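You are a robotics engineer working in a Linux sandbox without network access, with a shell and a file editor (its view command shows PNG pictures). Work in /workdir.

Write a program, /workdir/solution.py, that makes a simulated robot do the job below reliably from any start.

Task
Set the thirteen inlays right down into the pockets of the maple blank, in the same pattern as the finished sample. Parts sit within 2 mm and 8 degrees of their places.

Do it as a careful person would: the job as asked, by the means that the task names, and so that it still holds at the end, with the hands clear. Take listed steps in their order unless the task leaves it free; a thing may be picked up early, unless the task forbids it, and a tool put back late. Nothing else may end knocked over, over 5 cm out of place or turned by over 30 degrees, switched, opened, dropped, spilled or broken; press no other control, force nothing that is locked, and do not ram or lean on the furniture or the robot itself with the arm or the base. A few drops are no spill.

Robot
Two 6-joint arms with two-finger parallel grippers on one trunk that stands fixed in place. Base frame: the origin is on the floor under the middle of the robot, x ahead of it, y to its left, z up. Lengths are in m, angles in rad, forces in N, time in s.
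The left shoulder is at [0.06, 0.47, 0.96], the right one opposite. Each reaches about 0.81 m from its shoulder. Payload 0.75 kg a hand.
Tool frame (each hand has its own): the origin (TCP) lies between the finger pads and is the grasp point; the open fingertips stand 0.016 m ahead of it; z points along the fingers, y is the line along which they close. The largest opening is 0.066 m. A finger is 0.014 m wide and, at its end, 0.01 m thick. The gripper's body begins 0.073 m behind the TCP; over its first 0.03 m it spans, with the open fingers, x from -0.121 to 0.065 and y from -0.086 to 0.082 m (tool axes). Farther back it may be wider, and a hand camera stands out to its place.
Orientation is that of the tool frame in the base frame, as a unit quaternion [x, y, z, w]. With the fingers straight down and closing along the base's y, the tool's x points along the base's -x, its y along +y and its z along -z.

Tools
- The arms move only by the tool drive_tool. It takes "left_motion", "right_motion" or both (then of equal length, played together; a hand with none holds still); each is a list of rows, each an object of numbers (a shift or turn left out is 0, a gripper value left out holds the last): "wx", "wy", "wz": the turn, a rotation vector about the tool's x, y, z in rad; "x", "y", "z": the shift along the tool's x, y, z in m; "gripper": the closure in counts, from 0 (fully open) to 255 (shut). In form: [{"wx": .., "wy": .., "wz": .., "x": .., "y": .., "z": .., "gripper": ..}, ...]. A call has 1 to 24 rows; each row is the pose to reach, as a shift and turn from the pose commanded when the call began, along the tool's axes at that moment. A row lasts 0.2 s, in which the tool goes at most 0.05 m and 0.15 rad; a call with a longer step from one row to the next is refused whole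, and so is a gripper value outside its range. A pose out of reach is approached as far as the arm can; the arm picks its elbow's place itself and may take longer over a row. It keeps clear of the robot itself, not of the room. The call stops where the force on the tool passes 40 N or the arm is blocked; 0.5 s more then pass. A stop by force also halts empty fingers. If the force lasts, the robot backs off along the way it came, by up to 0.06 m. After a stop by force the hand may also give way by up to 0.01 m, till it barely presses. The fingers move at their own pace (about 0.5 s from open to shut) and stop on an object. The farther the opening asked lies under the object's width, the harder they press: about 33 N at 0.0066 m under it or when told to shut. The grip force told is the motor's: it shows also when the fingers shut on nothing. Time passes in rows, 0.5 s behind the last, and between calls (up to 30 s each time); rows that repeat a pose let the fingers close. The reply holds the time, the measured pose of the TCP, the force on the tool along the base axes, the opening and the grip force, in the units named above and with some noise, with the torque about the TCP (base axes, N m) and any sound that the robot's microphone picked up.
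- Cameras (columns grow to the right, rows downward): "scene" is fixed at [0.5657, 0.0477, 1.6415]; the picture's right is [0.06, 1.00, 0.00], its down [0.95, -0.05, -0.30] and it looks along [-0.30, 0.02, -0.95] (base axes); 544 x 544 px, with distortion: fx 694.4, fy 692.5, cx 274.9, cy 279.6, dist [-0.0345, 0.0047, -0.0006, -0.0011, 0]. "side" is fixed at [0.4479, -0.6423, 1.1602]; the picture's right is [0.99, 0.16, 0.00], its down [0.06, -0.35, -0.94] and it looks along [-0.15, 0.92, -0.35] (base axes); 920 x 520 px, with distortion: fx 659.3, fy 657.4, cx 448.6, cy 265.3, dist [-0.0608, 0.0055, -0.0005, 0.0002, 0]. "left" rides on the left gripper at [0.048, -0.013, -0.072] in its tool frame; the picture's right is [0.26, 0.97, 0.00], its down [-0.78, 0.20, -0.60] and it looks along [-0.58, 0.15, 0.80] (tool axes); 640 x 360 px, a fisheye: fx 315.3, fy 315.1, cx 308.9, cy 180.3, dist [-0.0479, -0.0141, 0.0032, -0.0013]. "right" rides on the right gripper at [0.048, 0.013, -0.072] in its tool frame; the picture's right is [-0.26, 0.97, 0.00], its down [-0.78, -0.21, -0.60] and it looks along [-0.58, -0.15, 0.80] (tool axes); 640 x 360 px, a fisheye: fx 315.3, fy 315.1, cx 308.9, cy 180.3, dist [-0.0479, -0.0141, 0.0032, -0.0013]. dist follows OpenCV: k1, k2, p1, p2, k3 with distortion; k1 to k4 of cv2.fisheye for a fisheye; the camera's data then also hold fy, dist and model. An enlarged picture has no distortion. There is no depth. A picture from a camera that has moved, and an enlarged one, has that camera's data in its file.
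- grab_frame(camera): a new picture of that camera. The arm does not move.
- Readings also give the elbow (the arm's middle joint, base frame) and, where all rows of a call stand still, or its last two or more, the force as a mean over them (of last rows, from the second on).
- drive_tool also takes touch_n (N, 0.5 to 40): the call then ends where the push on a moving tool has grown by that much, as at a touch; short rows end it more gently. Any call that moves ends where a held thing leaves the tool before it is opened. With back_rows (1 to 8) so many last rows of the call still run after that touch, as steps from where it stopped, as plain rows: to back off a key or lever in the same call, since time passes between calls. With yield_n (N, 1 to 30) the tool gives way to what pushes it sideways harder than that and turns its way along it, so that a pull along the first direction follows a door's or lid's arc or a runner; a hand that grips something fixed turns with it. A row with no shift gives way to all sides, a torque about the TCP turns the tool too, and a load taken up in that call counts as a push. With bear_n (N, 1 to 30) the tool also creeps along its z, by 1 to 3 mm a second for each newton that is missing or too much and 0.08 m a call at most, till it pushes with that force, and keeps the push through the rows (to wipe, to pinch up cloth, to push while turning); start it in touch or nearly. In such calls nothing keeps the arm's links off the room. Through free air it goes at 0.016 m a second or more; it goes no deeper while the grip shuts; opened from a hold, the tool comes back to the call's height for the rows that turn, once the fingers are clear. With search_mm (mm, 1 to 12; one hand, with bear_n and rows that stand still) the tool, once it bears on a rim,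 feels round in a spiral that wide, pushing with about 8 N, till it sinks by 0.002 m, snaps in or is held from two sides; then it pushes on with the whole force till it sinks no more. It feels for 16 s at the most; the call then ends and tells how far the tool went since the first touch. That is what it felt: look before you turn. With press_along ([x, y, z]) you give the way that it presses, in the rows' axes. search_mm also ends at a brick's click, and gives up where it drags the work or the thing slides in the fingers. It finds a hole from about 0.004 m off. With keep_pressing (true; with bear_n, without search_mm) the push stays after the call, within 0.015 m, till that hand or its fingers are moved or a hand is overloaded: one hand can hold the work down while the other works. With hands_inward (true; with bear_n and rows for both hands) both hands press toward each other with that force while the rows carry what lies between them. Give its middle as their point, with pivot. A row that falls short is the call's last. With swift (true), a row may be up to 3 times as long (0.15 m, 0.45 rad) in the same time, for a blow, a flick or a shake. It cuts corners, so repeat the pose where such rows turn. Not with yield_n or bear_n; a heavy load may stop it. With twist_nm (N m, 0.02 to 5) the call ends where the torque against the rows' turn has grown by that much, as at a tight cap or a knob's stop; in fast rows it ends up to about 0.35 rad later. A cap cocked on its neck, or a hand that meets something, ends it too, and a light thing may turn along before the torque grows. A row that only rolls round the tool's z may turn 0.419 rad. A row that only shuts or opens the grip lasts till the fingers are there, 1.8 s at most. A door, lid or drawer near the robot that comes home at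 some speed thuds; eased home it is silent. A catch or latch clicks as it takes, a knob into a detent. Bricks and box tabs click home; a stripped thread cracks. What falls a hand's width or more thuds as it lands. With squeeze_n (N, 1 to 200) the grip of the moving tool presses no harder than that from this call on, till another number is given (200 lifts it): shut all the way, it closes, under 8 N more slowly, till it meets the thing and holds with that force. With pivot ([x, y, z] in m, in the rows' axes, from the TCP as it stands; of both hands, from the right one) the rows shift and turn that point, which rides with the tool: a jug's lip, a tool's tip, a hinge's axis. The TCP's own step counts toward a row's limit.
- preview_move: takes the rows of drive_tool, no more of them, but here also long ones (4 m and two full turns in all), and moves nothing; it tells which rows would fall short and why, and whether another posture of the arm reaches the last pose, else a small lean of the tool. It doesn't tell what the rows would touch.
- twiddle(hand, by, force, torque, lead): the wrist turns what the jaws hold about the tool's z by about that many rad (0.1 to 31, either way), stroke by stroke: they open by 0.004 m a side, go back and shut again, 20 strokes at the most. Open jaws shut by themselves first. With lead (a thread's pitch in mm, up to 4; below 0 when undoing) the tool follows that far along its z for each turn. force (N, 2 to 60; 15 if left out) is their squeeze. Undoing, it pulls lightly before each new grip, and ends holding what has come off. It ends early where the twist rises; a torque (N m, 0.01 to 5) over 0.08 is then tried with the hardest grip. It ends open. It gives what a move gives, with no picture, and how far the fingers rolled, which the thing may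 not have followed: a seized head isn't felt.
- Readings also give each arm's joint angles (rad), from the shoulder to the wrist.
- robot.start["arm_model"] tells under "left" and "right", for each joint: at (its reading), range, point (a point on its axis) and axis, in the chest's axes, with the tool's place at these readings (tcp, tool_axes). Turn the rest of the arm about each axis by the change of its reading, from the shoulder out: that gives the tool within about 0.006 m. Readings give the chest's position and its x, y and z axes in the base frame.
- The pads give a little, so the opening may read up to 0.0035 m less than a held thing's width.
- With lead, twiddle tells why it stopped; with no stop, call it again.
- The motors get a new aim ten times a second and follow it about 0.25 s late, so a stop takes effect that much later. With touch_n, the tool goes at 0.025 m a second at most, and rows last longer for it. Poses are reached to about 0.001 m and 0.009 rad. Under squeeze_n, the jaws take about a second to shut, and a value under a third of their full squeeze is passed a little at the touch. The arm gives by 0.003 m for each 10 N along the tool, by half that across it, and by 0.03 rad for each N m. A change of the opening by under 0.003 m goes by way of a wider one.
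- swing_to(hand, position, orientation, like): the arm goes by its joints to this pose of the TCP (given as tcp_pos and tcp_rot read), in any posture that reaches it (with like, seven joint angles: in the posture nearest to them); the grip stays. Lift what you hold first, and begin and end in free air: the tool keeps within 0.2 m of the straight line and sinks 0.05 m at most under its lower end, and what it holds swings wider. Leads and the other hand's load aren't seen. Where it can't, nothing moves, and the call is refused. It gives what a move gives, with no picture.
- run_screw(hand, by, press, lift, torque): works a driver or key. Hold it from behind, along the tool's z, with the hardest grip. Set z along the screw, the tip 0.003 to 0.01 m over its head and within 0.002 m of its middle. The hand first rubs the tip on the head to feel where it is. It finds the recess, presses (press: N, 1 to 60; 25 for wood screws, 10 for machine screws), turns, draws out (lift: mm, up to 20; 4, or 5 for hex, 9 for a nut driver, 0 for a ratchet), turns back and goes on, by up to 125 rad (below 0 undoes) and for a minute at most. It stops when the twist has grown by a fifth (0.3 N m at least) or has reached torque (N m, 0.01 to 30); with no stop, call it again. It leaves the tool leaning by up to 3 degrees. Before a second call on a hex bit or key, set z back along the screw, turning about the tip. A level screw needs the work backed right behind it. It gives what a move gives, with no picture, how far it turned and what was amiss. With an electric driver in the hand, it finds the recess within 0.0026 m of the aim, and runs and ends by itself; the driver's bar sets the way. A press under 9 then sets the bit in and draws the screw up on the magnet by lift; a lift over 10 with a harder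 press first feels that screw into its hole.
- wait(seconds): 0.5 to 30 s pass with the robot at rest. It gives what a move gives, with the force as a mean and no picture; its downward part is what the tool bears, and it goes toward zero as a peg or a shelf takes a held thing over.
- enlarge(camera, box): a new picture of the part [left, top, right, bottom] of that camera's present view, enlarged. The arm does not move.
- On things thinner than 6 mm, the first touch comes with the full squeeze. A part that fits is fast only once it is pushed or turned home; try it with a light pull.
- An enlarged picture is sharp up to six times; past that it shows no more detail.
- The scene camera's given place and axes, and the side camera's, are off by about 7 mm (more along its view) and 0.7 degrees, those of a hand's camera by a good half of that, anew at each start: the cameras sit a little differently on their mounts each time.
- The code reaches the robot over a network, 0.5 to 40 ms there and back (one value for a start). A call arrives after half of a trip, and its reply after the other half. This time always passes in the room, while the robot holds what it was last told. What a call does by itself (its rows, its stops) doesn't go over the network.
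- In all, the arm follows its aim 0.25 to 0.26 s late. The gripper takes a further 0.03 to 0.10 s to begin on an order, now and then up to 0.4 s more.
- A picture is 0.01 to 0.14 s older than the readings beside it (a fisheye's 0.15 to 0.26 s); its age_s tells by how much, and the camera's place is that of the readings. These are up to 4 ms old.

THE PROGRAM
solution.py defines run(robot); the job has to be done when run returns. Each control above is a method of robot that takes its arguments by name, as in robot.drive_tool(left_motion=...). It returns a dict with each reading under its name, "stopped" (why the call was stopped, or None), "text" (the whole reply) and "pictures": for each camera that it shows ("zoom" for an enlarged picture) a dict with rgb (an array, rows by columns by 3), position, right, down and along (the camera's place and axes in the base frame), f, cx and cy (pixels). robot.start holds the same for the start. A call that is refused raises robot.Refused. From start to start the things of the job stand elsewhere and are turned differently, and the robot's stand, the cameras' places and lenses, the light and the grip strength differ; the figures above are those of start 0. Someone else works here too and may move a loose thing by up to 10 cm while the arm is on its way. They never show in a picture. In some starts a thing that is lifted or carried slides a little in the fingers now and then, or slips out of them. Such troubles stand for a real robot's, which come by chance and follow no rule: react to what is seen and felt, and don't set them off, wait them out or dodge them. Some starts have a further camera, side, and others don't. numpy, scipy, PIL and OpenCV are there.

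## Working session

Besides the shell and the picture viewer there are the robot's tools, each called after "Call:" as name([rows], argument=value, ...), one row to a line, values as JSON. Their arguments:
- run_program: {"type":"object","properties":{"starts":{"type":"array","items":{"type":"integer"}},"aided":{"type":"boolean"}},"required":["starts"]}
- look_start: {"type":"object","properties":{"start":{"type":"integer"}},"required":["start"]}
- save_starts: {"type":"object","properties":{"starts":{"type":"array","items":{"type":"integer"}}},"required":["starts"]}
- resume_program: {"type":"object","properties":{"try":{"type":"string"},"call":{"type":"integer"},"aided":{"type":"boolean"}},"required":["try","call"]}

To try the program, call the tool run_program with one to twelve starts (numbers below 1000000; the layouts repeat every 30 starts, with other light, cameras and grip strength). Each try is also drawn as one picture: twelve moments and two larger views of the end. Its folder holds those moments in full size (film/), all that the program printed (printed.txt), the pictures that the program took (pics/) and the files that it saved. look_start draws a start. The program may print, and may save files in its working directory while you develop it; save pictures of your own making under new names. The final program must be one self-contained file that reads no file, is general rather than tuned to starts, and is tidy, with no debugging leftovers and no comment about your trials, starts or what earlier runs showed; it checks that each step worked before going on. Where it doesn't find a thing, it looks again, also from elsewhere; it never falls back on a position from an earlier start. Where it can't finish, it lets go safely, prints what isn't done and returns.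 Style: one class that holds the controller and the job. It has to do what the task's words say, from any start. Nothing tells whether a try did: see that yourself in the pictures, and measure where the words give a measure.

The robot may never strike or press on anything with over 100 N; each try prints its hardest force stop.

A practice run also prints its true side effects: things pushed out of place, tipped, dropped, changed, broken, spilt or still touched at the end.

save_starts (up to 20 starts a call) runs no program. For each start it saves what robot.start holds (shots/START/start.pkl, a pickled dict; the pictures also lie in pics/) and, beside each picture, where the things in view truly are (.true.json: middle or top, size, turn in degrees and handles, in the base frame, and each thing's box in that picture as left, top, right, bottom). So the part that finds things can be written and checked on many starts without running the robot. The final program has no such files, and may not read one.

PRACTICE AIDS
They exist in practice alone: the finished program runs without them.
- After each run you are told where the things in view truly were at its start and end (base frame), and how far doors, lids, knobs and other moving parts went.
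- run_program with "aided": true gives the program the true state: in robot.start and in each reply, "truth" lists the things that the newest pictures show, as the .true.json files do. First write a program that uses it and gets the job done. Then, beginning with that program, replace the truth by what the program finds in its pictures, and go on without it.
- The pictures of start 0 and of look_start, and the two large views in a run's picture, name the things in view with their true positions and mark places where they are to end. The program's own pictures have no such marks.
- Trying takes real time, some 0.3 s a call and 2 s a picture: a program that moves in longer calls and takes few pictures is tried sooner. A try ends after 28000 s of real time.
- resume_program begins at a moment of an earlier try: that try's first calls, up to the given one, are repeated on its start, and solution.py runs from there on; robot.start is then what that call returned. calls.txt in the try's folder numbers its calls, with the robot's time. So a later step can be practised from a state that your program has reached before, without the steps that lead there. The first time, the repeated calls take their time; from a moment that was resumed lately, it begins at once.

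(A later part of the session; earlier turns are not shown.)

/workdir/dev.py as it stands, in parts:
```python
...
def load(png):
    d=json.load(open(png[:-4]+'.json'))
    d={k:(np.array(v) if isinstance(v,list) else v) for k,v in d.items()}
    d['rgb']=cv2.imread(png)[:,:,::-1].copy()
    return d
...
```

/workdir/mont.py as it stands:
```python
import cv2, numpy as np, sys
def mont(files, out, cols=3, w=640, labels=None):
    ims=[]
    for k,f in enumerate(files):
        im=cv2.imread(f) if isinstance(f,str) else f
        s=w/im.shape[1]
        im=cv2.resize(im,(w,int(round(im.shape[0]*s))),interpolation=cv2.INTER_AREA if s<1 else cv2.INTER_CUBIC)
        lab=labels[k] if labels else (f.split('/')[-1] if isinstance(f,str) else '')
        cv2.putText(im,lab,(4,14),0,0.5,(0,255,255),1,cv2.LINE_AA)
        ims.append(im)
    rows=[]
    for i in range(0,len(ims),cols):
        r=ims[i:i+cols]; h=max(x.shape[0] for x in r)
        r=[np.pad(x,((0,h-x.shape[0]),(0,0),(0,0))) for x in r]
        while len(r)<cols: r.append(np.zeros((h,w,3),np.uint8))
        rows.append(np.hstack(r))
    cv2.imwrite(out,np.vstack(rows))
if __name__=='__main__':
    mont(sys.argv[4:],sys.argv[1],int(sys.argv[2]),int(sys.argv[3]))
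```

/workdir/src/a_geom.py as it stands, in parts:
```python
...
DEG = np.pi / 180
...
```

```bash
cd /workdir && cat > t23.py <<'EOF'
from dev import *
res=pickle.load(open('judge.pkl','rb'))
print(np.mean([r['t'] for r in res]))
def s6(six): return '[%s |%s]'%(' '.join('%.1f'%x for x in six[:3]*1000),' '.join('%.0f'%x for x in six[3:]/DEG))
for r in res:
    d=(r['Gm']-r['Fm'])/max(r['Fn'],1)
    if r['old']!='HOME' or d>0.0 or r['Fs']<0.66:
        print(r['run'][:3],r['run'][9:],r['n'],r['k'],r['colour'][0],r['shape'][:3],r['old'][0],'v%.0f az%.0f'%(r['view'],r['az']),'F%.2f'%r['Fs'],s6(r['Foff']),'G%.2f'%r['Gs'],s6(r['Goff']),'d%.2f'%d)
for lo,hi in ((0,15),(15,25),(25,35),(35,50),(50,90)):
    x=[r for r in res if lo<=r['view']<hi and r['old']=='HOME']
    if x: print(lo,hi,len(x),'support',np.percentile([r['Fs'] for r in x],[0,2,10,50]),'z',np.percentile([r['Foff'][2]*1e3 for r in x],[0,2,50,98,100]),'tilt',np.percentile([np.linalg.norm(r['Foff'][3:])/DEG for r in x],[50,98,100]))
EOF
python3 t23.py
```

```text
0.6819776443606874
020 122 37 0 r arr P v12 az-112 F0.96 [0.2 -0.1 1.0 |0 1 0] G0.92 [0.7 0.4 1.6 |6 -4 -1] d0.36
020 122 59 2 t bar H v38 az-7 F0.97 [-0.0 -0.1 -0.1 |0 -1 0] G0.63 [-3.5 -1.3 4.0 |-13 -21 -0] d0.14
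020 122 78 1 b dot H v10 az-124 F0.79 [0.2 0.0 0.2 |0 2 -0] G0.87 [0.4 0.8 1.3 |8 -1 -0] d0.23
020 122 100 4 b bar H v43 az-7 F0.96 [0.0 -0.0 0.2 |-1 0 -0] G0.66 [-3.6 -1.0 2.9 |-14 -22 -1] d0.04
020 122 140 5 r dot H v6 az174 F0.77 [0.2 0.1 0.7 |-0 2 -0] G0.79 [2.3 0.1 2.9 |-1 -19 -0] d0.38
020 122 179 8 b bar H v6 az-53 F0.76 [0.0 -0.1 0.0 |0 -0 -1] G0.79 [-0.3 0.6 2.0 |7 5 -0] d0.62
020 122 199 7 r dot O v9 az-140 F0.81 [0.2 0.0 0.7 |1 2 0] G0.79 [-0.8 0.0 2.9 |0 18 -0] d0.23
020 123 39 0 r arr O v4 az117 F0.84 [0.0 -0.2 0.4 |2 -0 -0] G0.91 [-0.4 -1.0 2.5 |-7 6 -0] d0.19
020 123 61 2 t bar H v9 az28 F0.90 [0.1 0.1 0.6 |-0 0 0] G0.89 [0.2 -0.3 2.9 |-1 -10 -0] d0.56
020 123 100 8 b bar H v4 az-109 F0.70 [0.1 -0.0 0.0 |0 1 0] G0.87 [0.6 0.5 2.1 |6 -7 0] d0.53
020 123 155 11 b dot H v10 az139 F0.87 [0.0 -0.2 0.0 |1 1 -0] G0.88 [2.2 -0.5 2.8 |1 -18 0] d0.30
020 123 279 3 p dia H v10 az84 F0.76 [-0.1 -0.2 -0.5 |1 -0 -0] G0.85 [-0.1 -1.3 2.1 |-11 -1 1] d0.73
020 124 34 0 r arr H v7 az26 F0.76 [-0.1 -0.2 0.5 |1 -0 -0] G0.89 [0.6 -0.3 3.7 |5 -16 -0] d0.56
020 124 54 2 t bar H v35 az-4 F0.97 [-0.0 -0.2 0.2 |1 -0 1] G0.69 [-3.2 -1.4 4.2 |-11 -21 0] d0.29
020 124 75 1 b dot H v12 az-103 F0.98 [0.1 0.1 0.5 |-0 1 0] G0.97 [0.1 1.0 1.2 |8 2 0] d0.10
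020 124 94 8 b bar H v31 az13 F0.95 [0.0 0.1 0.3 |1 0 0] G0.88 [1.0 -0.1 2.3 |4 -12 -1] d0.23
020 124 114 10 t bar H v31 az13 F0.96 [0.0 -0.2 0.1 |2 -0 -0] G0.71 [-2.7 0.7 4.5 |15 -18 0] d0.38
020 124 179 4 b bar H v6 az161 F0.93 [-0.0 -0.1 0.1 |1 -0 -0] G0.80 [-0.1 1.4 3.9 |18 16 -1] d0.60
020 124 217 5 r dot H v5 az-170 F0.78 [0.2 -0.1 1.3 |1 1 -0] G0.87 [0.9 0.2 1.6 |6 -7 0] d0.32
020 124 236 6 t loz H v9 az139 F0.89 [-0.0 -0.1 -0.5 |0 0 -0] G0.87 [-0.1 -0.4 2.6 |-7 3 1] d0.14
020 124 255 7 r dot H v13 az122 F0.97 [0.1 -0.1 0.3 |0 1 -0] G0.94 [0.4 -1.1 1.3 |-7 -0 0] d0.09
020 124 266 2 t bar H v44 az3 F0.99 [0.0 -0.1 0.2 |-1 -1 0] G0.68 [-4.1 -1.6 3.0 |-8 -21 -1] d0.21
020 126 54 2 t bar H v35 az-7 F0.97 [0.0 0.1 0.2 |-0 -0 -0] G0.70 [-3.0 -0.8 3.8 |-12 -20 -1] d0.24
020 126 73 1 b dot H v11 az-111 F0.89 [0.1 0.1 0.5 |-0 1 0] G0.89 [0.7 0.8 1.4 |6 -4 0] d0.18
020 126 90 4 b bar H v5 az156 F0.71 [0.0 0.1 -0.2 |-0 1 -0] G0.73 [1.0 -0.5 2.3 |-6 -8 -2] d0.48
020 126 108 5 r dot H v6 az-179 F0.77 [0.2 0.0 0.4 |-0 2 0] G0.74 [2.6 0.3 2.9 |1 -21 0] d0.38
020 126 127 6 t loz H v10 az150 F0.96 [-0.0 0.1 0.1 |-0 0 0] G0.90 [-0.2 0.1 2.0 |4 9 1] d0.15
020 126 146 8 b bar H v18 az-157 F0.96 [0.1 -0.3 -0.2 |0 1 0] G0.80 [1.0 -1.2 4.5 |-16 18 1] d0.33
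020 126 166 7 r dot H v18 az122 F0.96 [0.2 -0.1 -0.1 |1 0 0] G0.96 [0.5 -1.2 1.1 |-7 -2 0] d0.06
020 126 239 12 r arr H v27 az106 F0.97 [0.1 0.1 0.8 |-1 0 -0] G0.77 [1.2 -2.2 5.6 |16 -5 -2] d0.10
020 126 264 1 b dot O v45 az-9 F0.97 [-0.0 0.0 0.0 |0 -1 0] G0.78 [-0.1 0.2 0.6 |8 20 2] d-0.54
020 126 264 2 t bar H v44 az1 F0.99 [-0.0 0.0 0.1 |-1 -1 -1] G0.69 [-4.1 -1.5 2.9 |-9 -21 -2] d0.16
020 126 265 1 b dot O v45 az-9 F0.97 [-0.0 0.0 0.0 |0 -1 0] G0.86 [-1.5 -0.3 1.1 |-4 9 -1] d-0.28
020 126 267 4 b bar O v46 az-8 F0.96 [0.0 -0.1 0.0 |-0 -0 -1] G0.55 [-4.1 1.4 2.4 |4 -19 -0] d-0.13
020 126 268 4 b bar O v45 az-8 F0.96 [0.0 -0.2 0.1 |-1 -0 -1] G0.83 [-0.3 -0.6 0.4 |-10 1 -3] d-0.13
020 127 41 0 r arr O v5 az149 F0.71 [-0.0 -0.1 -1.1 |-0 0 -0] G0.74 [1.0 -1.1 2.6 |-7 -5 1] d0.43
020 127 86 1 b dot H v7 az-144 F0.73 [0.0 0.0 -0.1 |0 1 -0] G0.94 [-1.1 -1.2 3.3 |-15 16 -0] d0.60
020 127 105 4 b bar H v8 az23 F0.72 [-0.1 0.0 -0.2 |0 -1 1] G0.71 [-1.3 -0.5 2.3 |-5 9 1] d0.64
020 127 148 5 r dot O v9 az117 F0.78 [0.2 -0.1 0.6 |0 2 0] G0.79 [0.4 -2.3 2.6 |-20 1 -0] d0.30
020 127 171 8 b bar H v15 az-57 F0.89 [-0.1 -0.1 -0.1 |0 -0 0] G0.98 [0.0 -0.1 1.7 |-5 -8 2] d0.16
020 127 205 10 t bar H v6 az-66 F0.89 [0.1 -0.1 0.4 |1 1 -0] G0.94 [-0.5 -0.3 2.4 |-3 8 -0] d0.37
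020 127 226 9 p dia O v8 az-93 F0.72 [-0.0 0.0 -0.3 |-1 -0 -0] G0.86 [-0.0 1.1 2.1 |11 -0 1] d0.80
020 127 272 11 b dot H v6 az-147 F0.73 [0.1 0.1 0.3 |-1 0 -0] G0.81 [1.7 2.0 2.7 |17 -13 1] d0.51
020 128 36 0 r arr O v10 az131 F0.74 [-0.0 -0.1 -0.4 |0 1 -0] G0.87 [1.2 -1.3 2.9 |-7 -2 1] d0.59
020 128 66 4 b bar H v8 az135 F0.81 [0.1 0.1 -0.1 |0 1 -1] G0.95 [0.8 0.4 2.3 |5 -7 -0] d0.65
020 128 93 5 r dot O v9 az137 F0.80 [0.2 -0.1 0.5 |0 2 -0] G0.90 [1.1 0.5 1.4 |7 -7 0] d0.37
020 128 189 1 b dot H v10 az-163 F0.72 [0.1 0.1 -0.1 |0 1 -0] G0.93 [0.3 0.8 1.4 |9 1 0] d0.39
020 128 257 7 r dot O v12 az108 F0.39 [0.3 -0.8 -0.3 |5 1 0] G0.93 [-1.3 1.0 2.6 |-10 -21 -2] d1.48
020 128 258 7 r dot O v50 az21 F0.37 [-2.5 2.4 -1.0 |-9 -9 -0] G0.89 [-1.2 0.8 1.7 |-14 -23 0] d0.44
020 128 259 7 r dot O v52 az34 F0.34 [-3.0 1.9 -0.3 |-9 -12 -1] G0.94 [-1.7 0.2 2.4 |-10 -27 -3] d0.56
020 130 38 0 r arr O v7 az167 F0.73 [-0.0 -0.1 -1.1 |-0 -0 -0] G0.74 [1.2 -0.0 1.6 |6 -6 -1] d0.27
020 130 58 2 t bar H v10 az33 F0.84 [-0.2 0.1 0.0 |0 -1 1] G0.74 [-1.2 -0.3 2.5 |-1 7 1] d0.61
020 130 77 1 b dot H v7 az137 F0.73 [0.1 0.0 -0.5 |0 1 0] G0.91 [-0.6 -0.6 1.4 |-4 10 -0] d0.42
020 130 104 4 b bar H v18 az15 F0.88 [-0.0 0.2 0.3 |1 -0 0] G0.85 [-0.7 -0.5 5.0 |0 -24 -1] d0.42
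020 130 145 5 r dot H v10 az106 F0.84 [0.1 -0.2 0.5 |1 1 -0] G0.80 [0.2 -2.6 2.7 |-19 2 -0] d0.26
020 130 183 8 b bar H v2 az-128 F0.96 [-0.0 0.1 0.0 |-1 0 0] G0.83 [0.0 1.0 0.5 |9 -0 1] d0.07
020 130 205 7 r dot H v4 az-96 F0.82 [0.0 0.1 0.5 |-1 0 -0] G0.91 [-0.1 -1.7 3.2 |-20 1 -0] d0.33
020 130 260 11 b dot H v6 az141 F0.78 [0.0 -0.1 -0.4 |1 0 -0] G0.96 [-0.9 0.7 3.1 |15 15 0] d0.46
020 130 280 12 r arr H v12 az114 F0.99 [0.1 0.1 1.0 |-1 1 0] G0.83 [0.6 -0.1 5.8 |14 -6 -1] d0.40
020 130 285 10 t bar H v42 az-1 F0.98 [-0.0 -0.2 0.2 |1 -1 1] G0.60 [-4.0 1.3 3.3 |8 -21 1] d0.02
020 134 39 8 b bar H v6 az-51 F0.73 [0.0 -0.0 -0.1 |-0 -0 -1] G0.95 [-0.9 -0.4 1.9 |-5 9 -0] d0.51
020 134 58 10 t bar H v45 az11 F0.93 [0.1 -0.2 0.2 |2 -2 0] G0.70 [-2.4 -1.1 1.5 |-0 -10 -0] d0.05
020 134 75 11 b dot H v15 az137 F0.95 [0.0 -0.1 0.1 |-0 1 -0] G0.97 [0.3 -0.9 1.1 |-8 0 -0] d0.06
020 134 95 12 r arr H v11 az103 F0.99 [0.1 0.0 0.9 |-0 1 0] G0.93 [0.9 -0.2 1.7 |-1 -7 0] d0.15
020 134 137 5 r dot H v13 az-114 F0.79 [0.1 0.1 0.0 |-0 2 0] G0.82 [0.5 1.1 1.1 |9 -0 -0] d0.16
020 134 236 0 r arr H v12 az119 F0.74 [0.0 -0.1 -0.6 |1 1 -0] G0.84 [1.6 -0.2 1.6 |12 -10 -1] d0.33
020 134 258 1 b dot H v4 az110 F0.73 [0.0 -0.1 -0.2 |1 0 0] G0.75 [0.1 -2.1 3.2 |-16 1 -0] d0.48
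020 135 31 0 r arr H v10 az132 F0.71 [-0.2 -0.0 -1.0 |-1 -0 -0] G0.86 [1.1 -1.4 2.8 |-6 -4 2] d0.61
020 135 54 4 b bar H v5 az79 F0.70 [-0.2 -0.0 -0.6 |0 -1 -0] G0.87 [-0.2 -0.9 0.4 |-8 -2 0] d0.55
020 135 120 10 t bar H v26 az9 F0.96 [0.0 -0.3 0.3 |1 -1 0] G0.75 [-1.7 -1.4 3.2 |-6 -11 -1] d0.24
020 135 210 1 b dot H v13 az-129 F0.89 [-0.0 0.0 0.3 |0 1 -0] G0.96 [0.8 0.6 1.3 |4 -6 0] d0.19
020 135 252 8 b bar H v9 az-171 F0.85 [0.2 0.1 0.2 |-1 1 0] G0.94 [1.4 -0.4 2.7 |-4 -6 -0] d0.01
020 135 271 7 r dot H v11 az106 F0.98 [-0.0 -0.0 0.7 |0 1 -0] G0.96 [0.6 -0.9 1.6 |-7 -4 -0] d0.12
020 140 59 2 t bar H v28 az-7 F0.98 [-0.0 -0.1 -0.0 |1 -0 0] G0.74 [-3.0 -1.3 5.1 |-13 -16 -0] d0.31
020 140 85 1 b dot H v25 az-99 F0.75 [-0.0 -0.0 -0.4 |-0 2 -0] G0.85 [-0.4 0.2 1.0 |-5 9 0] d0.08
020 140 125 10 t bar H v7 az-131 F0.92 [0.1 -0.1 0.2 |0 0 -0] G0.93 [-0.2 0.2 2.1 |2 8 -1] d0.40
020 140 184 4 b bar H v33 az-6 F0.97 [-0.0 -0.3 -0.2 |0 1 -0] G0.68 [-2.4 1.2 4.8 |5 -21 2] d0.15
020 144 47 2 t bar H v38 az-8 F0.93 [0.0 0.1 0.4 |-1 -2 1] G0.70 [-3.2 -0.9 3.8 |-14 -22 -0] d0.24
020 144 66 4 b bar H v4 az91 F0.73 [-0.0 0.0 -0.5 |0 0 -0] G0.45 [0.1 -3.2 -0.6 |32 1 -0] d0.76
020 144 105 5 r dot O v4 az88 F0.77 [0.0 -0.2 1.5 |2 1 -0] G0.84 [1.0 -0.7 1.8 |-5 -8 -0] d0.30
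020 144 146 12 r arr H v8 az-76 F0.83 [-0.0 0.2 0.6 |-2 -0 0] G0.89 [0.8 1.0 2.9 |8 -5 -0] d0.08
020 144 173 10 t bar H v13 az-54 F0.95 [0.0 -0.1 0.9 |-1 -0 -0] G0.90 [-0.8 -0.1 2.6 |-5 7 -1] d0.09
020 144 293 7 r dot O v10 az96 F0.79 [0.0 -0.3 0.5 |1 1 -0] G0.84 [0.1 -1.4 1.3 |-9 1 -0] d0.14
020 147 59 2 t bar H v25 az-9 F0.97 [-0.0 -0.0 -0.3 |1 -0 1] G0.76 [-1.9 -1.0 4.5 |-13 -22 -0] d0.25
020 147 77 1 b dot P v10 az-111 F0.97 [-0.0 0.0 1.1 |0 0 0] G0.98 [0.2 0.8 1.4 |8 -3 -0] d0.15
020 147 98 4 b bar H v30 az-7 F0.98 [-0.0 -0.2 -0.1 |0 1 0] G0.81 [-2.1 0.2 3.6 |-0 -24 2] d0.28
020 147 141 5 r dot H v14 az-106 F0.98 [-0.0 0.1 0.4 |-1 1 -0] G0.97 [0.3 1.1 1.3 |8 -2 -0] d0.10
020 147 165 10 t bar H v6 az22 F0.84 [0.1 0.1 0.8 |-1 0 1] G0.83 [0.7 -0.4 2.1 |-5 -10 0] d0.53
020 147 203 8 b bar H v6 az136 F0.78 [0.0 -0.0 0.0 |0 0 -1] G0.82 [-0.5 1.4 4.3 |17 15 -3] d0.54
021 153 26 0 r arr H v6 az101 F0.87 [0.1 -0.1 -0.5 |-0 1 -0] G0.86 [0.3 -0.8 2.2 |-12 -1 -0] d0.20
021 153 34 2 t bar H v10 az29 F0.88 [0.0 0.1 0.5 |0 0 0] G0.65 [0.2 -1.6 5.0 |-10 -15 -1] d0.37
021 153 42 1 b dot P v46 az53 F0.89 [-0.0 0.1 1.6 |-2 1 0] G0.90 [0.2 0.4 1.4 |-8 7 1] d0.30
021 153 51 8 b bar H v4 az-145 F0.71 [0.1 0.0 -0.2 |-0 1 0] G0.84 [0.2 1.0 0.5 |10 0 -0] d0.53
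021 153 75 11 b dot H v9 az128 F0.75 [0.0 -0.1 -0.4 |1 0 -0] G0.94 [0.1 -1.3 1.3 |-8 1 -0] d0.52
021 153 98 5 r dot P v61 az53 F0.94 [-0.1 0.1 1.1 |-7 5 0] G0.93 [-0.1 0.0 1.1 |-8 4 -1] d-0.01
021 153 121 3 p dia H v5 az57 F0.84 [-0.1 -0.1 0.4 |0 -1 -0] G0.83 [-0.9 0.3 1.4 |5 9 -0] d0.22
021 153 125 8 b bar H v46 az-9 F0.95 [0.0 0.1 0.3 |-0 -0 -0] G0.71 [-2.6 0.4 1.3 |-1 -16 1] d0.03
021 153 126 10 t bar H v44 az-3 F0.97 [-0.0 -0.2 -0.0 |1 -1 1] G0.87 [-3.5 -0.3 2.6 |-6 -23 1] d0.01
021 154 44 4 b bar H v7 az123 F0.77 [0.1 0.1 -0.1 |-0 1 -1] G0.86 [-0.7 0.9 4.3 |15 19 -1] d0.56
021 154 83 10 t bar H v31 az15 F0.93 [0.0 -0.1 0.3 |2 0 0] G0.61 [-2.6 0.8 4.3 |17 -18 -0] d0.17
021 154 107 12 r arr H v25 az-73 F0.96 [0.2 0.1 -0.5 |-1 0 0] G0.67 [1.1 3.2 3.9 |0 -13 0] d0.03
021 154 115 8 b bar H v30 az19 F0.86 [-0.0 0.0 0.2 |3 1 1] G0.69 [-1.9 -1.1 2.6 |1 -9 -1] d0.04
021 154 153 2 t bar H v45 az-3 F0.98 [-0.0 0.0 -0.1 |0 -1 -0] G0.59 [-4.2 1.6 2.7 |9 -21 0] d0.05
021 154 157 10 t bar H v44 az4 F0.98 [-0.0 -0.1 0.2 |1 -1 0] G0.72 [-3.9 1.0 3.0 |11 -22 1] d0.17
021 156 40 4 b bar H v6 az143 F0.79 [0.1 0.1 -0.1 |-1 1 -1] G0.85 [-0.4 -0.4 2.0 |-5 10 0] d0.43
021 156 52 8 b bar H v15 az-165 F0.90 [0.1 -0.2 -0.3 |-0 1 0] G0.85 [0.8 -1.0 4.5 |-13 17 1] d0.45
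021 156 67 9 p dia H v23 az-44 F0.97 [0.0 0.0 0.3 |1 -1 0] G0.75 [-1.7 0.5 5.8 |-22 -8 -3] d0.03
021 156 102 1 b dot P v43 az78 F0.91 [-0.3 0.1 1.1 |-7 -0 0] G0.91 [-0.2 0.0 1.1 |-8 -1 -1] d0.01
021 156 111 5 r dot H v6 az158 F0.76 [0.1 -0.1 0.8 |2 0 -0] G0.78 [2.0 -0.5 2.7 |-2 -20 -1] d0.41
021 156 118 6 t loz H v7 az153 F0.85 [-0.2 -0.1 -0.8 |0 -0 0] G0.85 [-0.1 0.1 4.5 |15 12 1] d0.18
021 156 125 7 r dot H v15 az117 F0.97 [0.1 -0.1 0.3 |0 1 0] G0.95 [0.4 -1.0 1.2 |-7 -1 0] d0.10
021 156 126 2 t bar H v46 az-2 F0.98 [-0.0 0.2 0.0 |1 -1 0] G0.73 [-4.0 -0.9 2.5 |-9 -21 -1] d0.19
021 156 130 10 t bar H v45 az-0 F0.98 [-0.0 -0.1 0.2 |1 -1 0] G0.60 [-4.1 1.2 2.8 |9 -21 1] d0.04
021 157 33 4 b bar H v5 az54 F0.68 [0.0 0.1 -0.2 |-0 1 0] G0.90 [-0.1 -0.9 0.6 |-8 2 0] d0.64
021 157 49 5 r dot H v10 az98 F0.78 [0.1 -0.3 0.6 |2 -0 -0] G0.84 [0.1 -1.4 1.4 |-9 -1 0] d0.27
021 157 71 7 r dot H v9 az-100 F0.80 [-0.1 0.1 0.6 |-0 -1 -0] G0.77 [0.1 2.2 2.6 |19 -4 -1] d0.18
021 157 85 10 t bar H v9 az-44 F0.91 [0.1 -0.1 0.8 |-0 1 -0] G0.96 [-0.3 -0.5 2.2 |-6 7 -0] d0.54
021 157 93 9 p dia H v10 az-101 F0.72 [0.1 -0.0 -0.5 |-0 0 -0] G0.77 [0.1 1.2 4.9 |16 1 -0] d0.69
021 157 104 12 r arr H v7 az-105 F0.87 [0.1 0.1 0.0 |-0 1 0] G0.95 [0.2 0.4 2.3 |10 1 0] d0.34
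021 157 125 0 r arr H v8 az155 F0.77 [-0.1 -0.0 -1.6 |1 0 0] G0.81 [1.5 -0.7 1.6 |3 -8 -1] d0.50
021 158 25 0 r arr H v6 az142 F0.68 [-0.1 -0.2 -0.7 |1 -1 -0] G0.82 [1.3 -0.6 1.8 |4 -10 -0] d0.58
021 158 32 2 t bar P v6 az133 F0.90 [0.3 0.5 1.8 |-5 3 0] G0.83 [-0.2 0.5 5.9 |17 8 -1] d0.10
021 158 34 2 t bar P v38 az9 F0.51 [-0.8 0.9 0.1 |-7 -3 -0] G0.80 [-1.0 -0.5 -0.4 |-28 -1 0] d0.27
021 158 35 2 t bar O v42 az-8 F0.31 [-0.5 -1.4 1.4 |9 2 0] G0.72 [0.5 -1.6 1.2 |47 -3 2] d0.70
021 158 36 2 t bar P v45 az37 F0.60 [-0.4 -0.2 -1.2 |1 -5 -2] G0.64 [-1.8 -2.1 1.8 |-2 -9 -5] d0.01
021 158 38 2 t bar P v38 az8 F0.64 [-0.5 1.0 -1.2 |-11 -1 0] G0.80 [-1.2 0.0 -0.7 |-18 -1 0] d0.17
021 158 39 2 t bar O v43 az-22 F0.23 [0.0 0.7 -2.2 |-9 -1 2] G0.79 [-1.7 0.2 0.0 |-26 -1 0] d0.80
021 158 47 4 b bar H v6 az158 F0.77 [0.1 -0.1 0.4 |-0 2 -0] G0.79 [-0.1 1.8 3.8 |19 15 -2] d0.53
021 158 54 5 r dot H v7 az130 F0.80 [0.2 -0.1 0.8 |-0 2 0] G0.80 [0.4 -1.9 2.6 |-19 1 -0] d0.42
021 158 72 10 t bar H v15 az-51 F0.96 [0.0 -0.0 0.7 |-1 -0 0] G0.97 [0.4 -0.3 2.0 |-6 -9 1] d0.09
021 158 82 2 t bar H v6 az137 F0.76 [0.1 0.0 -0.0 |-0 1 -0] G0.86 [0.4 -0.8 0.6 |-7 -2 1] d0.41
021 158 90 1 b dot H v7 az-147 F0.76 [0.1 0.0 0.1 |-0 1 0] G0.81 [0.5 1.0 1.4 |8 -2 -0] d0.37
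021 158 116 8 b bar H v58 az4 F0.69 [0.0 0.1 0.6 |-1 -1 1] G0.86 [0.1 0.1 3.8 |1 -15 1] d0.44
021 158 124 7 r dot H v9 az82 F0.79 [-0.1 -0.1 0.7 |-0 -1 -0] G0.82 [-0.2 -2.0 2.5 |-19 0 -0] d0.27
021 158 135 9 p dia H v9 az-91 F0.73 [0.0 0.0 -0.4 |-0 -0 -0] G0.86 [0.0 1.1 2.2 |10 -0 1] d0.78
021 158 155 11 b dot H v7 az-126 F0.77 [0.1 0.1 0.5 |-1 1 0] G0.83 [0.9 1.1 1.5 |8 -5 0] d0.41
021 158 157 4 b bar H v45 az-7 F0.96 [-0.0 -0.3 0.1 |-1 0 -0] G0.62 [-3.9 -1.4 2.7 |-14 -22 -1] d0.12
021 158 159 8 b bar P v59 az9 F0.66 [-0.1 -0.1 1.7 |-2 -7 1] G0.79 [-2.6 -0.3 4.1 |1 -29 0] d0.16
021 158 161 8 b bar P v54 az25 F0.86 [0.4 -0.6 3.9 |-0 -14 1] G0.85 [0.5 -0.8 3.9 |-1 -15 1] d-0.00
021 158 162 8 b bar P v57 az8 F0.66 [-0.0 -0.1 1.9 |-2 -6 1] G0.89 [-0.3 -0.4 4.1 |-0 -15 1] d0.07
021 158 164 8 b bar P v55 az23 F0.87 [0.5 -0.7 4.2 |0 -14 2] G0.87 [0.7 -0.8 3.9 |-1 -16 2] d0.02
021 158 165 8 b bar P v50 az38 F0.94 [1.3 -0.9 4.3 |0 -15 1] G0.93 [1.4 -0.9 3.8 |1 -17 1] d-0.01
021 158 167 8 b bar P v57 az23 F0.94 [0.6 -1.0 4.1 |0 -14 1] G0.94 [0.6 -1.1 4.1 |1 -16 1] d-0.01
021 158 168 8 b bar O v60 az-38 F0.42 [-0.1 -0.2 1.5 |1 -13 -2] G0.91 [1.1 1.3 4.0 |-1 -16 -1] d0.85
021 160 26 0 r arr O v3 az103 F0.37 [-0.0 -0.7 6.5 |6 0 1] G0.97 [-2.3 -0.4 3.8 |-5 -37 0] d1.10
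021 160 27 0 r arr P v43 az-8 F0.82 [-0.2 -0.1 -1.1 |-1 -8 0] G0.78 [-4.1 0.4 1.8 |-1 -27 0] d0.58
021 160 29 0 r arr P v41 az7 F0.74 [-0.0 0.9 -0.7 |1 -9 0] G0.94 [-3.9 -1.0 4.9 |-10 -36 -3] d0.67
021 160 30 0 r arr P v44 az38 F0.58 [-0.2 -0.8 -3.8 |5 -4 3] G0.93 [-1.9 -0.4 2.8 |-3 -41 -1] d0.85
021 160 32 0 r arr P v42 az9 F0.78 [-0.4 0.4 -0.3 |4 -15 -1] G0.93 [-2.8 -0.7 4.8 |-9 -27 -5] d0.42
021 160 33 0 r arr P v44 az-9 F0.88 [-0.8 -0.4 -2.0 |1 -14 -2] G0.97 [-2.2 -0.4 2.8 |-3 -23 -4] d0.15
021 160 44 2 t bar H v6 az56 F0.75 [-0.0 -0.1 -0.7 |1 -0 0] G0.90 [-0.6 -0.9 2.2 |-5 7 2] d0.51
021 160 53 4 b bar O v14 az52 F0.71 [-0.5 0.1 -0.6 |-2 -2 -0] G0.96 [0.0 -2.2 1.5 |44 9 -0] d0.92
021 160 54 4 b bar O v49 az24 F0.19 [-0.2 0.5 0.3 |-7 9 -0] G0.56 [0.5 -3.8 0.2 |20 1 -2] d0.43
021 160 55 4 b bar P v53 az38 F0.59 [-0.1 0.1 -3.2 |-0 5 -1] G0.83 [0.6 -1.9 2.5 |44 9 -2] d0.74
021 160 57 4 b bar O v55 az24 F0.24 [0.2 -0.2 1.3 |-2 3 1] G0.62 [1.0 -1.9 -1.5 |-22 1 0] d0.52
021 160 58 4 b bar O v59 az-21 F0.24 [0.2 1.0 -1.6 |-8 2 -0] G0.88 [-0.1 -2.9 3.5 |50 12 2] d1.27
021 160 66 8 b bar H v5 az-121 F0.75 [0.0 -0.0 -0.3 |-0 0 0] G0.78 [0.1 1.0 0.5 |9 -1 1] d0.42
021 160 74 10 t bar H v8 az-76 F0.91 [0.0 -0.1 0.1 |1 1 -0] G0.86 [0.0 0.8 0.6 |7 1 -0] d0.35
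021 160 90 11 b dot H v12 az138 F0.94 [0.1 -0.3 -0.2 |2 1 0] G0.88 [0.4 -1.4 1.2 |-7 -0 0] d0.18
021 160 98 12 r arr H v16 az120 F0.97 [0.2 0.1 1.0 |0 -0 -0] G0.88 [1.5 -0.8 6.5 |12 -5 -2] d0.34
021 160 114 0 r arr H v14 az108 F0.97 [0.1 -0.0 0.3 |0 1 0] G0.88 [0.9 -0.2 1.6 |7 -8 -1] d0.33
021 160 122 1 b dot H v6 az119 F0.81 [0.1 -0.1 0.6 |1 1 -0] G0.91 [-0.7 -0.6 1.6 |-4 10 -0] d0.43
021 160 129 3 p dia H v8 az94 F0.74 [-0.0 -0.2 -0.5 |1 -1 0] G0.82 [0.0 -1.4 2.4 |-9 -1 -1] d0.39
021 160 156 7 r dot H v7 az-150 F0.77 [0.1 0.1 0.6 |-2 0 -0] G0.88 [-1.8 0.1 3.0 |-2 23 1] d0.44
021 160 178 4 b bar H v13 az58 F0.77 [-0.1 -0.1 -0.4 |-0 -1 0] G0.96 [0.3 0.8 4.2 |19 -17 -0] d0.22
021 160 186 5 r dot H v9 az-108 F0.79 [0.0 0.2 0.4 |-1 2 -0] G0.82 [1.9 -1.0 3.5 |-16 -16 0] d0.34
021 160 190 8 b bar H v48 az-3 F0.97 [0.0 0.1 0.0 |-0 -0 0] G0.57 [-4.5 1.9 2.6 |9 -20 1] d0.05
021 160 191 10 t bar H v44 az4 F0.99 [-0.0 0.2 0.1 |-0 -1 0] G0.95 [0.5 0.3 2.0 |3 17 1] d0.10
021 164 20 8 b bar H v6 az-41 F0.71 [-0.0 -0.0 -0.0 |0 -0 -1] G0.77 [-0.4 0.7 1.8 |7 10 -0] d0.56
021 164 27 10 t bar H v41 az8 F0.97 [0.0 -0.0 0.2 |1 -2 0] G0.67 [-3.5 0.8 3.2 |13 -22 1] d0.16
021 164 43 12 r arr H v11 az126 F0.98 [0.1 0.1 0.8 |-1 2 -0] G0.83 [1.2 0.4 2.9 |7 -6 -1] d0.27
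021 164 54 4 b bar H v14 az62 F0.85 [-0.1 -0.1 0.1 |-0 -0 0] G0.96 [0.5 0.9 4.2 |19 -18 -1] d0.13
021 164 76 7 r dot H v7 az-89 F0.81 [-0.1 0.2 0.7 |-1 -1 0] G0.95 [-0.2 -1.6 3.1 |-22 -0 0] d0.40
021 164 108 2 t bar H v8 az32 F0.83 [-0.1 -0.0 0.5 |1 -0 0] G0.67 [-1.6 -1.1 4.8 |-6 12 1] d0.54
021 164 129 0 r arr H v8 az135 F0.75 [-0.1 -0.0 -1.3 |-0 0 0] G0.75 [1.3 -0.5 1.8 |6 -7 -0] d0.47
021 165 22 0 r arr H v9 az143 F0.71 [-0.0 0.1 -0.7 |-1 0 -0] G0.70 [1.0 -1.3 2.7 |-9 -2 1] d0.46
021 165 29 4 b bar H v5 az123 F0.75 [0.1 0.1 0.1 |-0 1 -1] G0.92 [0.1 -1.0 0.4 |-11 0 0] d0.53
021 165 43 6 t loz H v8 az149 F0.89 [-0.1 -0.0 -1.0 |0 -1 0] G0.81 [1.1 -0.1 5.7 |18 -1 -2] d0.22
021 165 51 10 t bar H v25 az14 F0.95 [0.0 -0.1 0.4 |1 -1 -0] G0.78 [-1.5 -1.1 2.9 |-5 -14 -2] d0.03
021 165 66 2 t bar H v12 az154 F0.97 [0.2 0.3 0.2 |-0 0 0] G0.86 [0.8 -0.7 4.2 |-9 11 2] d0.31
021 165 73 1 b dot H v12 az-124 F0.97 [0.1 0.0 0.8 |0 1 -0] G0.96 [-0.7 0.4 1.3 |4 10 0] d0.01
021 165 93 7 r dot H v17 az113 F0.96 [0.2 -0.1 -0.1 |1 1 0] G0.95 [0.4 -1.2 1.1 |-7 -0 0] d0.05
021 165 100 12 r arr H v28 az105 F0.98 [0.0 0.0 0.9 |-0 -0 0] G0.75 [0.7 -1.4 3.5 |17 -4 -2] d0.08
021 165 116 2 t bar H v45 az-3 F0.97 [0.0 0.1 0.3 |0 -1 -0] G0.90 [-3.2 0.2 2.4 |-0 -27 0] d0.18
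021 165 117 4 b bar H v45 az5 F0.97 [0.0 -0.0 -0.0 |1 0 0] G0.71 [-3.6 -0.1 2.3 |6 -22 -0] d0.22
021 170 35 2 t bar H v27 az-13 F0.95 [0.1 0.1 0.3 |-0 0 0] G0.78 [-2.0 -0.8 4.4 |-14 -21 0] d0.32
021 170 58 5 r dot H v11 az-127 F0.98 [0.0 0.0 1.0 |0 1 0] G0.98 [0.6 0.6 1.3 |6 -5 0] d0.15
021 170 77 8 b bar H v12 az-161 F0.78 [0.1 -0.0 -0.4 |-0 1 -0] G0.77 [0.2 0.8 4.3 |9 18 -2] d0.46
021 170 89 7 r dot H v10 az132 F0.79 [0.1 -0.2 0.2 |1 1 -0] G0.80 [1.3 -1.6 2.4 |-14 -11 -0] d0.31
021 170 98 10 t bar H v10 az-143 F0.93 [-0.1 0.3 0.2 |-2 -1 -0] G0.87 [0.8 1.3 2.4 |4 -8 1] d0.55
021 170 116 11 b dot H v12 az122 F0.96 [-0.0 -0.2 -0.1 |1 0 -0] G0.83 [-0.7 -2.2 2.9 |-14 11 0] d0.10
021 170 142 4 b bar H v45 az-9 F0.96 [0.0 -0.1 0.2 |-0 0 -0] G0.81 [-2.1 0.1 1.2 |-1 -11 1] d0.13
021 172 22 2 t bar H v10 az45 F0.88 [-0.1 -0.0 -0.3 |1 -0 0] G0.85 [-0.1 -0.4 2.0 |-2 -8 -0] d0.50
021 172 42 10 t bar H v50 az9 F0.96 [0.0 -0.3 0.1 |0 -1 0] G0.82 [-2.6 -0.7 1.0 |1 -12 -1] d0.06
021 172 57 11 b dot H v11 az157 F0.78 [0.1 -0.0 -0.0 |-0 1 -0] G0.90 [0.4 -0.7 1.4 |-7 -1 0] d0.29
021 172 78 4 b bar H v21 az63 F0.98 [-0.1 0.1 0.2 |-0 -1 -0] G0.96 [-0.3 -0.0 1.6 |5 -5 -2] d0.01
021 172 86 3 p dia H v9 az87 F0.74 [-0.0 -0.0 -0.7 |1 -0 1] G0.80 [-0.3 -1.3 2.0 |-12 0 -0] d0.70
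021 172 121 8 b bar H v5 az-53 F0.77 [0.0 0.0 -0.2 |-0 -0 -0] G0.70 [-0.5 0.9 2.0 |7 8 -1] d0.52
021 172 134 7 r dot H v6 az-82 F0.80 [-0.1 0.1 0.9 |-1 -0 -0] G0.80 [-0.2 1.8 2.7 |19 -0 0] d0.41
021 172 156 4 b bar H v59 az8 F0.88 [0.1 -0.0 0.2 |2 -1 1] G0.71 [-2.1 -0.8 0.3 |-1 -9 1] d0.03
021 172 158 8 b bar H v46 az-6 F0.97 [0.0 0.1 -0.1 |-1 0 0] G0.84 [-2.2 0.4 1.0 |-2 -16 1] d0.01
021 174 23 2 t bar H v41 az-11 F0.93 [0.0 -0.1 0.4 |-0 -1 -0] G0.83 [-2.1 0.0 1.6 |-4 -12 1] d0.13
021 174 31 4 b bar H v5 az100 F0.69 [0.0 0.1 -0.4 |0 0 -0] G0.62 [-1.0 1.8 4.3 |21 16 -2] d0.57
021 174 47 5 r dot H v8 az133 F0.76 [0.1 -0.1 -0.1 |1 1 -0] G0.94 [-1.0 -0.5 3.0 |-0 19 0] d0.47
021 174 66 12 r arr H v5 az-44 F0.91 [0.2 0.0 -2.2 |0 1 0] G0.78 [-0.4 1.4 2.6 |11 0 -0] d0.36
021 174 96 7 r dot H v11 az97 F0.80 [0.0 -0.1 0.3 |0 -2 0] G0.84 [0.1 -1.0 1.2 |-10 -3 0] d0.14
021 174 117 11 b dot H v11 az-76 F0.68 [0.4 0.7 0.2 |-5 2 -0] G0.88 [-1.7 0.9 2.1 |-15 -40 -4] d1.00
021 174 144 1 b dot H v8 az-148 F0.76 [0.0 0.1 0.3 |-2 -0 0] G0.83 [1.0 0.8 1.3 |2 -10 -0] d0.40
021 174 145 2 t bar H v43 az-10 F0.94 [0.0 0.0 0.3 |-1 -1 -0] G0.75 [-2.2 0.4 1.6 |-4 -12 -0] d0.03
021 174 146 4 b bar H v46 az-9 F0.96 [0.0 -0.0 0.1 |0 0 -0] G0.76 [-2.6 0.3 1.2 |-1 -14 1] d0.05
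021 174 149 11 b dot P v51 az-11 F0.76 [-0.1 1.1 -2.1 |-5 -5 -0] G0.91 [-3.1 0.7 2.0 |-18 -33 3] d0.39
021 174 151 11 b dot P v50 az-30 F0.76 [-0.5 -0.3 -2.3 |-1 -6 0] G0.95 [-2.5 1.5 1.9 |-10 -31 -3] d0.44
021 174 152 11 b dot P v50 az-10 F0.70 [-0.2 1.3 -1.8 |-6 -4 -0] G0.89 [-2.9 0.7 2.1 |-18 -32 3] d0.50
021 174 154 11 b dot P v49 az-27 F0.76 [-0.2 0.3 -2.5 |-3 -4 -0] G0.95 [-2.7 1.9 2.0 |-12 -30 -3] d0.46
021 174 155 11 b dot P v50 az-10 F0.71 [-0.2 1.5 -1.8 |-7 -4 -0] G0.93 [-2.7 0.8 2.2 |-21 -34 2] d0.52
021 174 157 11 b dot P v48 az-29 F0.77 [-0.1 0.4 -2.2 |-4 -4 -0] G0.91 [-2.3 1.5 0.9 |-13 -23 -0] d0.41
021 174 158 11 b dot H v50 az-41 F0.70 [-0.6 -0.4 -1.4 |-1 -4 0] G0.86 [-2.2 2.5 2.1 |-12 -31 -3] d0.45
021 177 29 2 t bar H v24 az-12 F0.96 [0.1 0.1 0.5 |-1 -0 0] G0.78 [-1.6 -0.9 4.9 |-14 -19 -0] d0.39
021 177 50 4 b bar H v29 az-10 F0.96 [0.1 -0.0 0.2 |-1 1 -0] G0.74 [-1.5 1.0 4.2 |4 -29 3] d0.18
021 177 67 8 b bar H v42 az-7 F0.96 [0.1 0.1 0.2 |-2 0 0] G0.68 [-3.4 -0.7 2.8 |-14 -23 -1] d0.20
021 177 75 10 t bar H v4 az22 F0.81 [-0.0 0.1 0.4 |-0 -0 0] G0.86 [-0.8 0.4 2.7 |4 9 1] d0.35
021 177 91 11 b dot H v7 az119 F0.82 [0.1 -0.1 0.6 |0 1 -0] G0.87 [0.2 -1.0 1.3 |-9 0 -0] d0.42
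021 177 130 2 t bar H v45 az0 F0.98 [-0.0 0.2 0.2 |-1 -1 -0] G0.91 [-3.3 0.2 2.4 |-0 -27 -0] d0.15
021 177 131 4 b bar H v45 az-7 F0.97 [0.0 -0.2 0.1 |-1 0 -0] G0.64 [-3.8 -1.2 2.6 |-14 -22 -2] d0.17
021 177 133 8 b bar H v45 az-7 F0.96 [0.0 0.1 0.1 |-1 0 0] G0.62 [-3.7 -0.9 2.6 |-15 -23 -1] d0.14
021 177 134 10 t bar H v52 az-1 F0.98 [-0.0 -0.1 0.1 |1 -1 1] G0.90 [-2.8 -0.4 0.8 |-2 -16 0] d0.03
0 15 117 support [0.6788 0.6858 0.7215 0.799 ] z [-2.2104 -1.2058  0.0949  0.9669  1.3054] tilt [1.0224 2.3471 5.1212]
15 25 22 support [0.7544 0.805  0.8789 0.9582] z [-0.357  -0.2764  0.3398  0.9093  1.0387] tilt [0.9952 1.5755 1.6046]
25 35 40 support [0.864  0.8815 0.9182 0.9585] z [-0.5807 -0.5224  0.1785  0.8074  0.9331] tilt [0.9693 2.5611 3.4493]
35 50 218 support [0.6978 0.864  0.9243 0.959 ] z [-1.4432 -0.4152  0.0323  0.4002  0.6224] tilt [0.9847 1.9588 3.8229]
50 90 75 support [0.6913 0.8822 0.9001 0.9614] z [-0.528  -0.3841 -0.0299  0.3631  0.5726] tilt [0.981  2.0997 2.6494]
```

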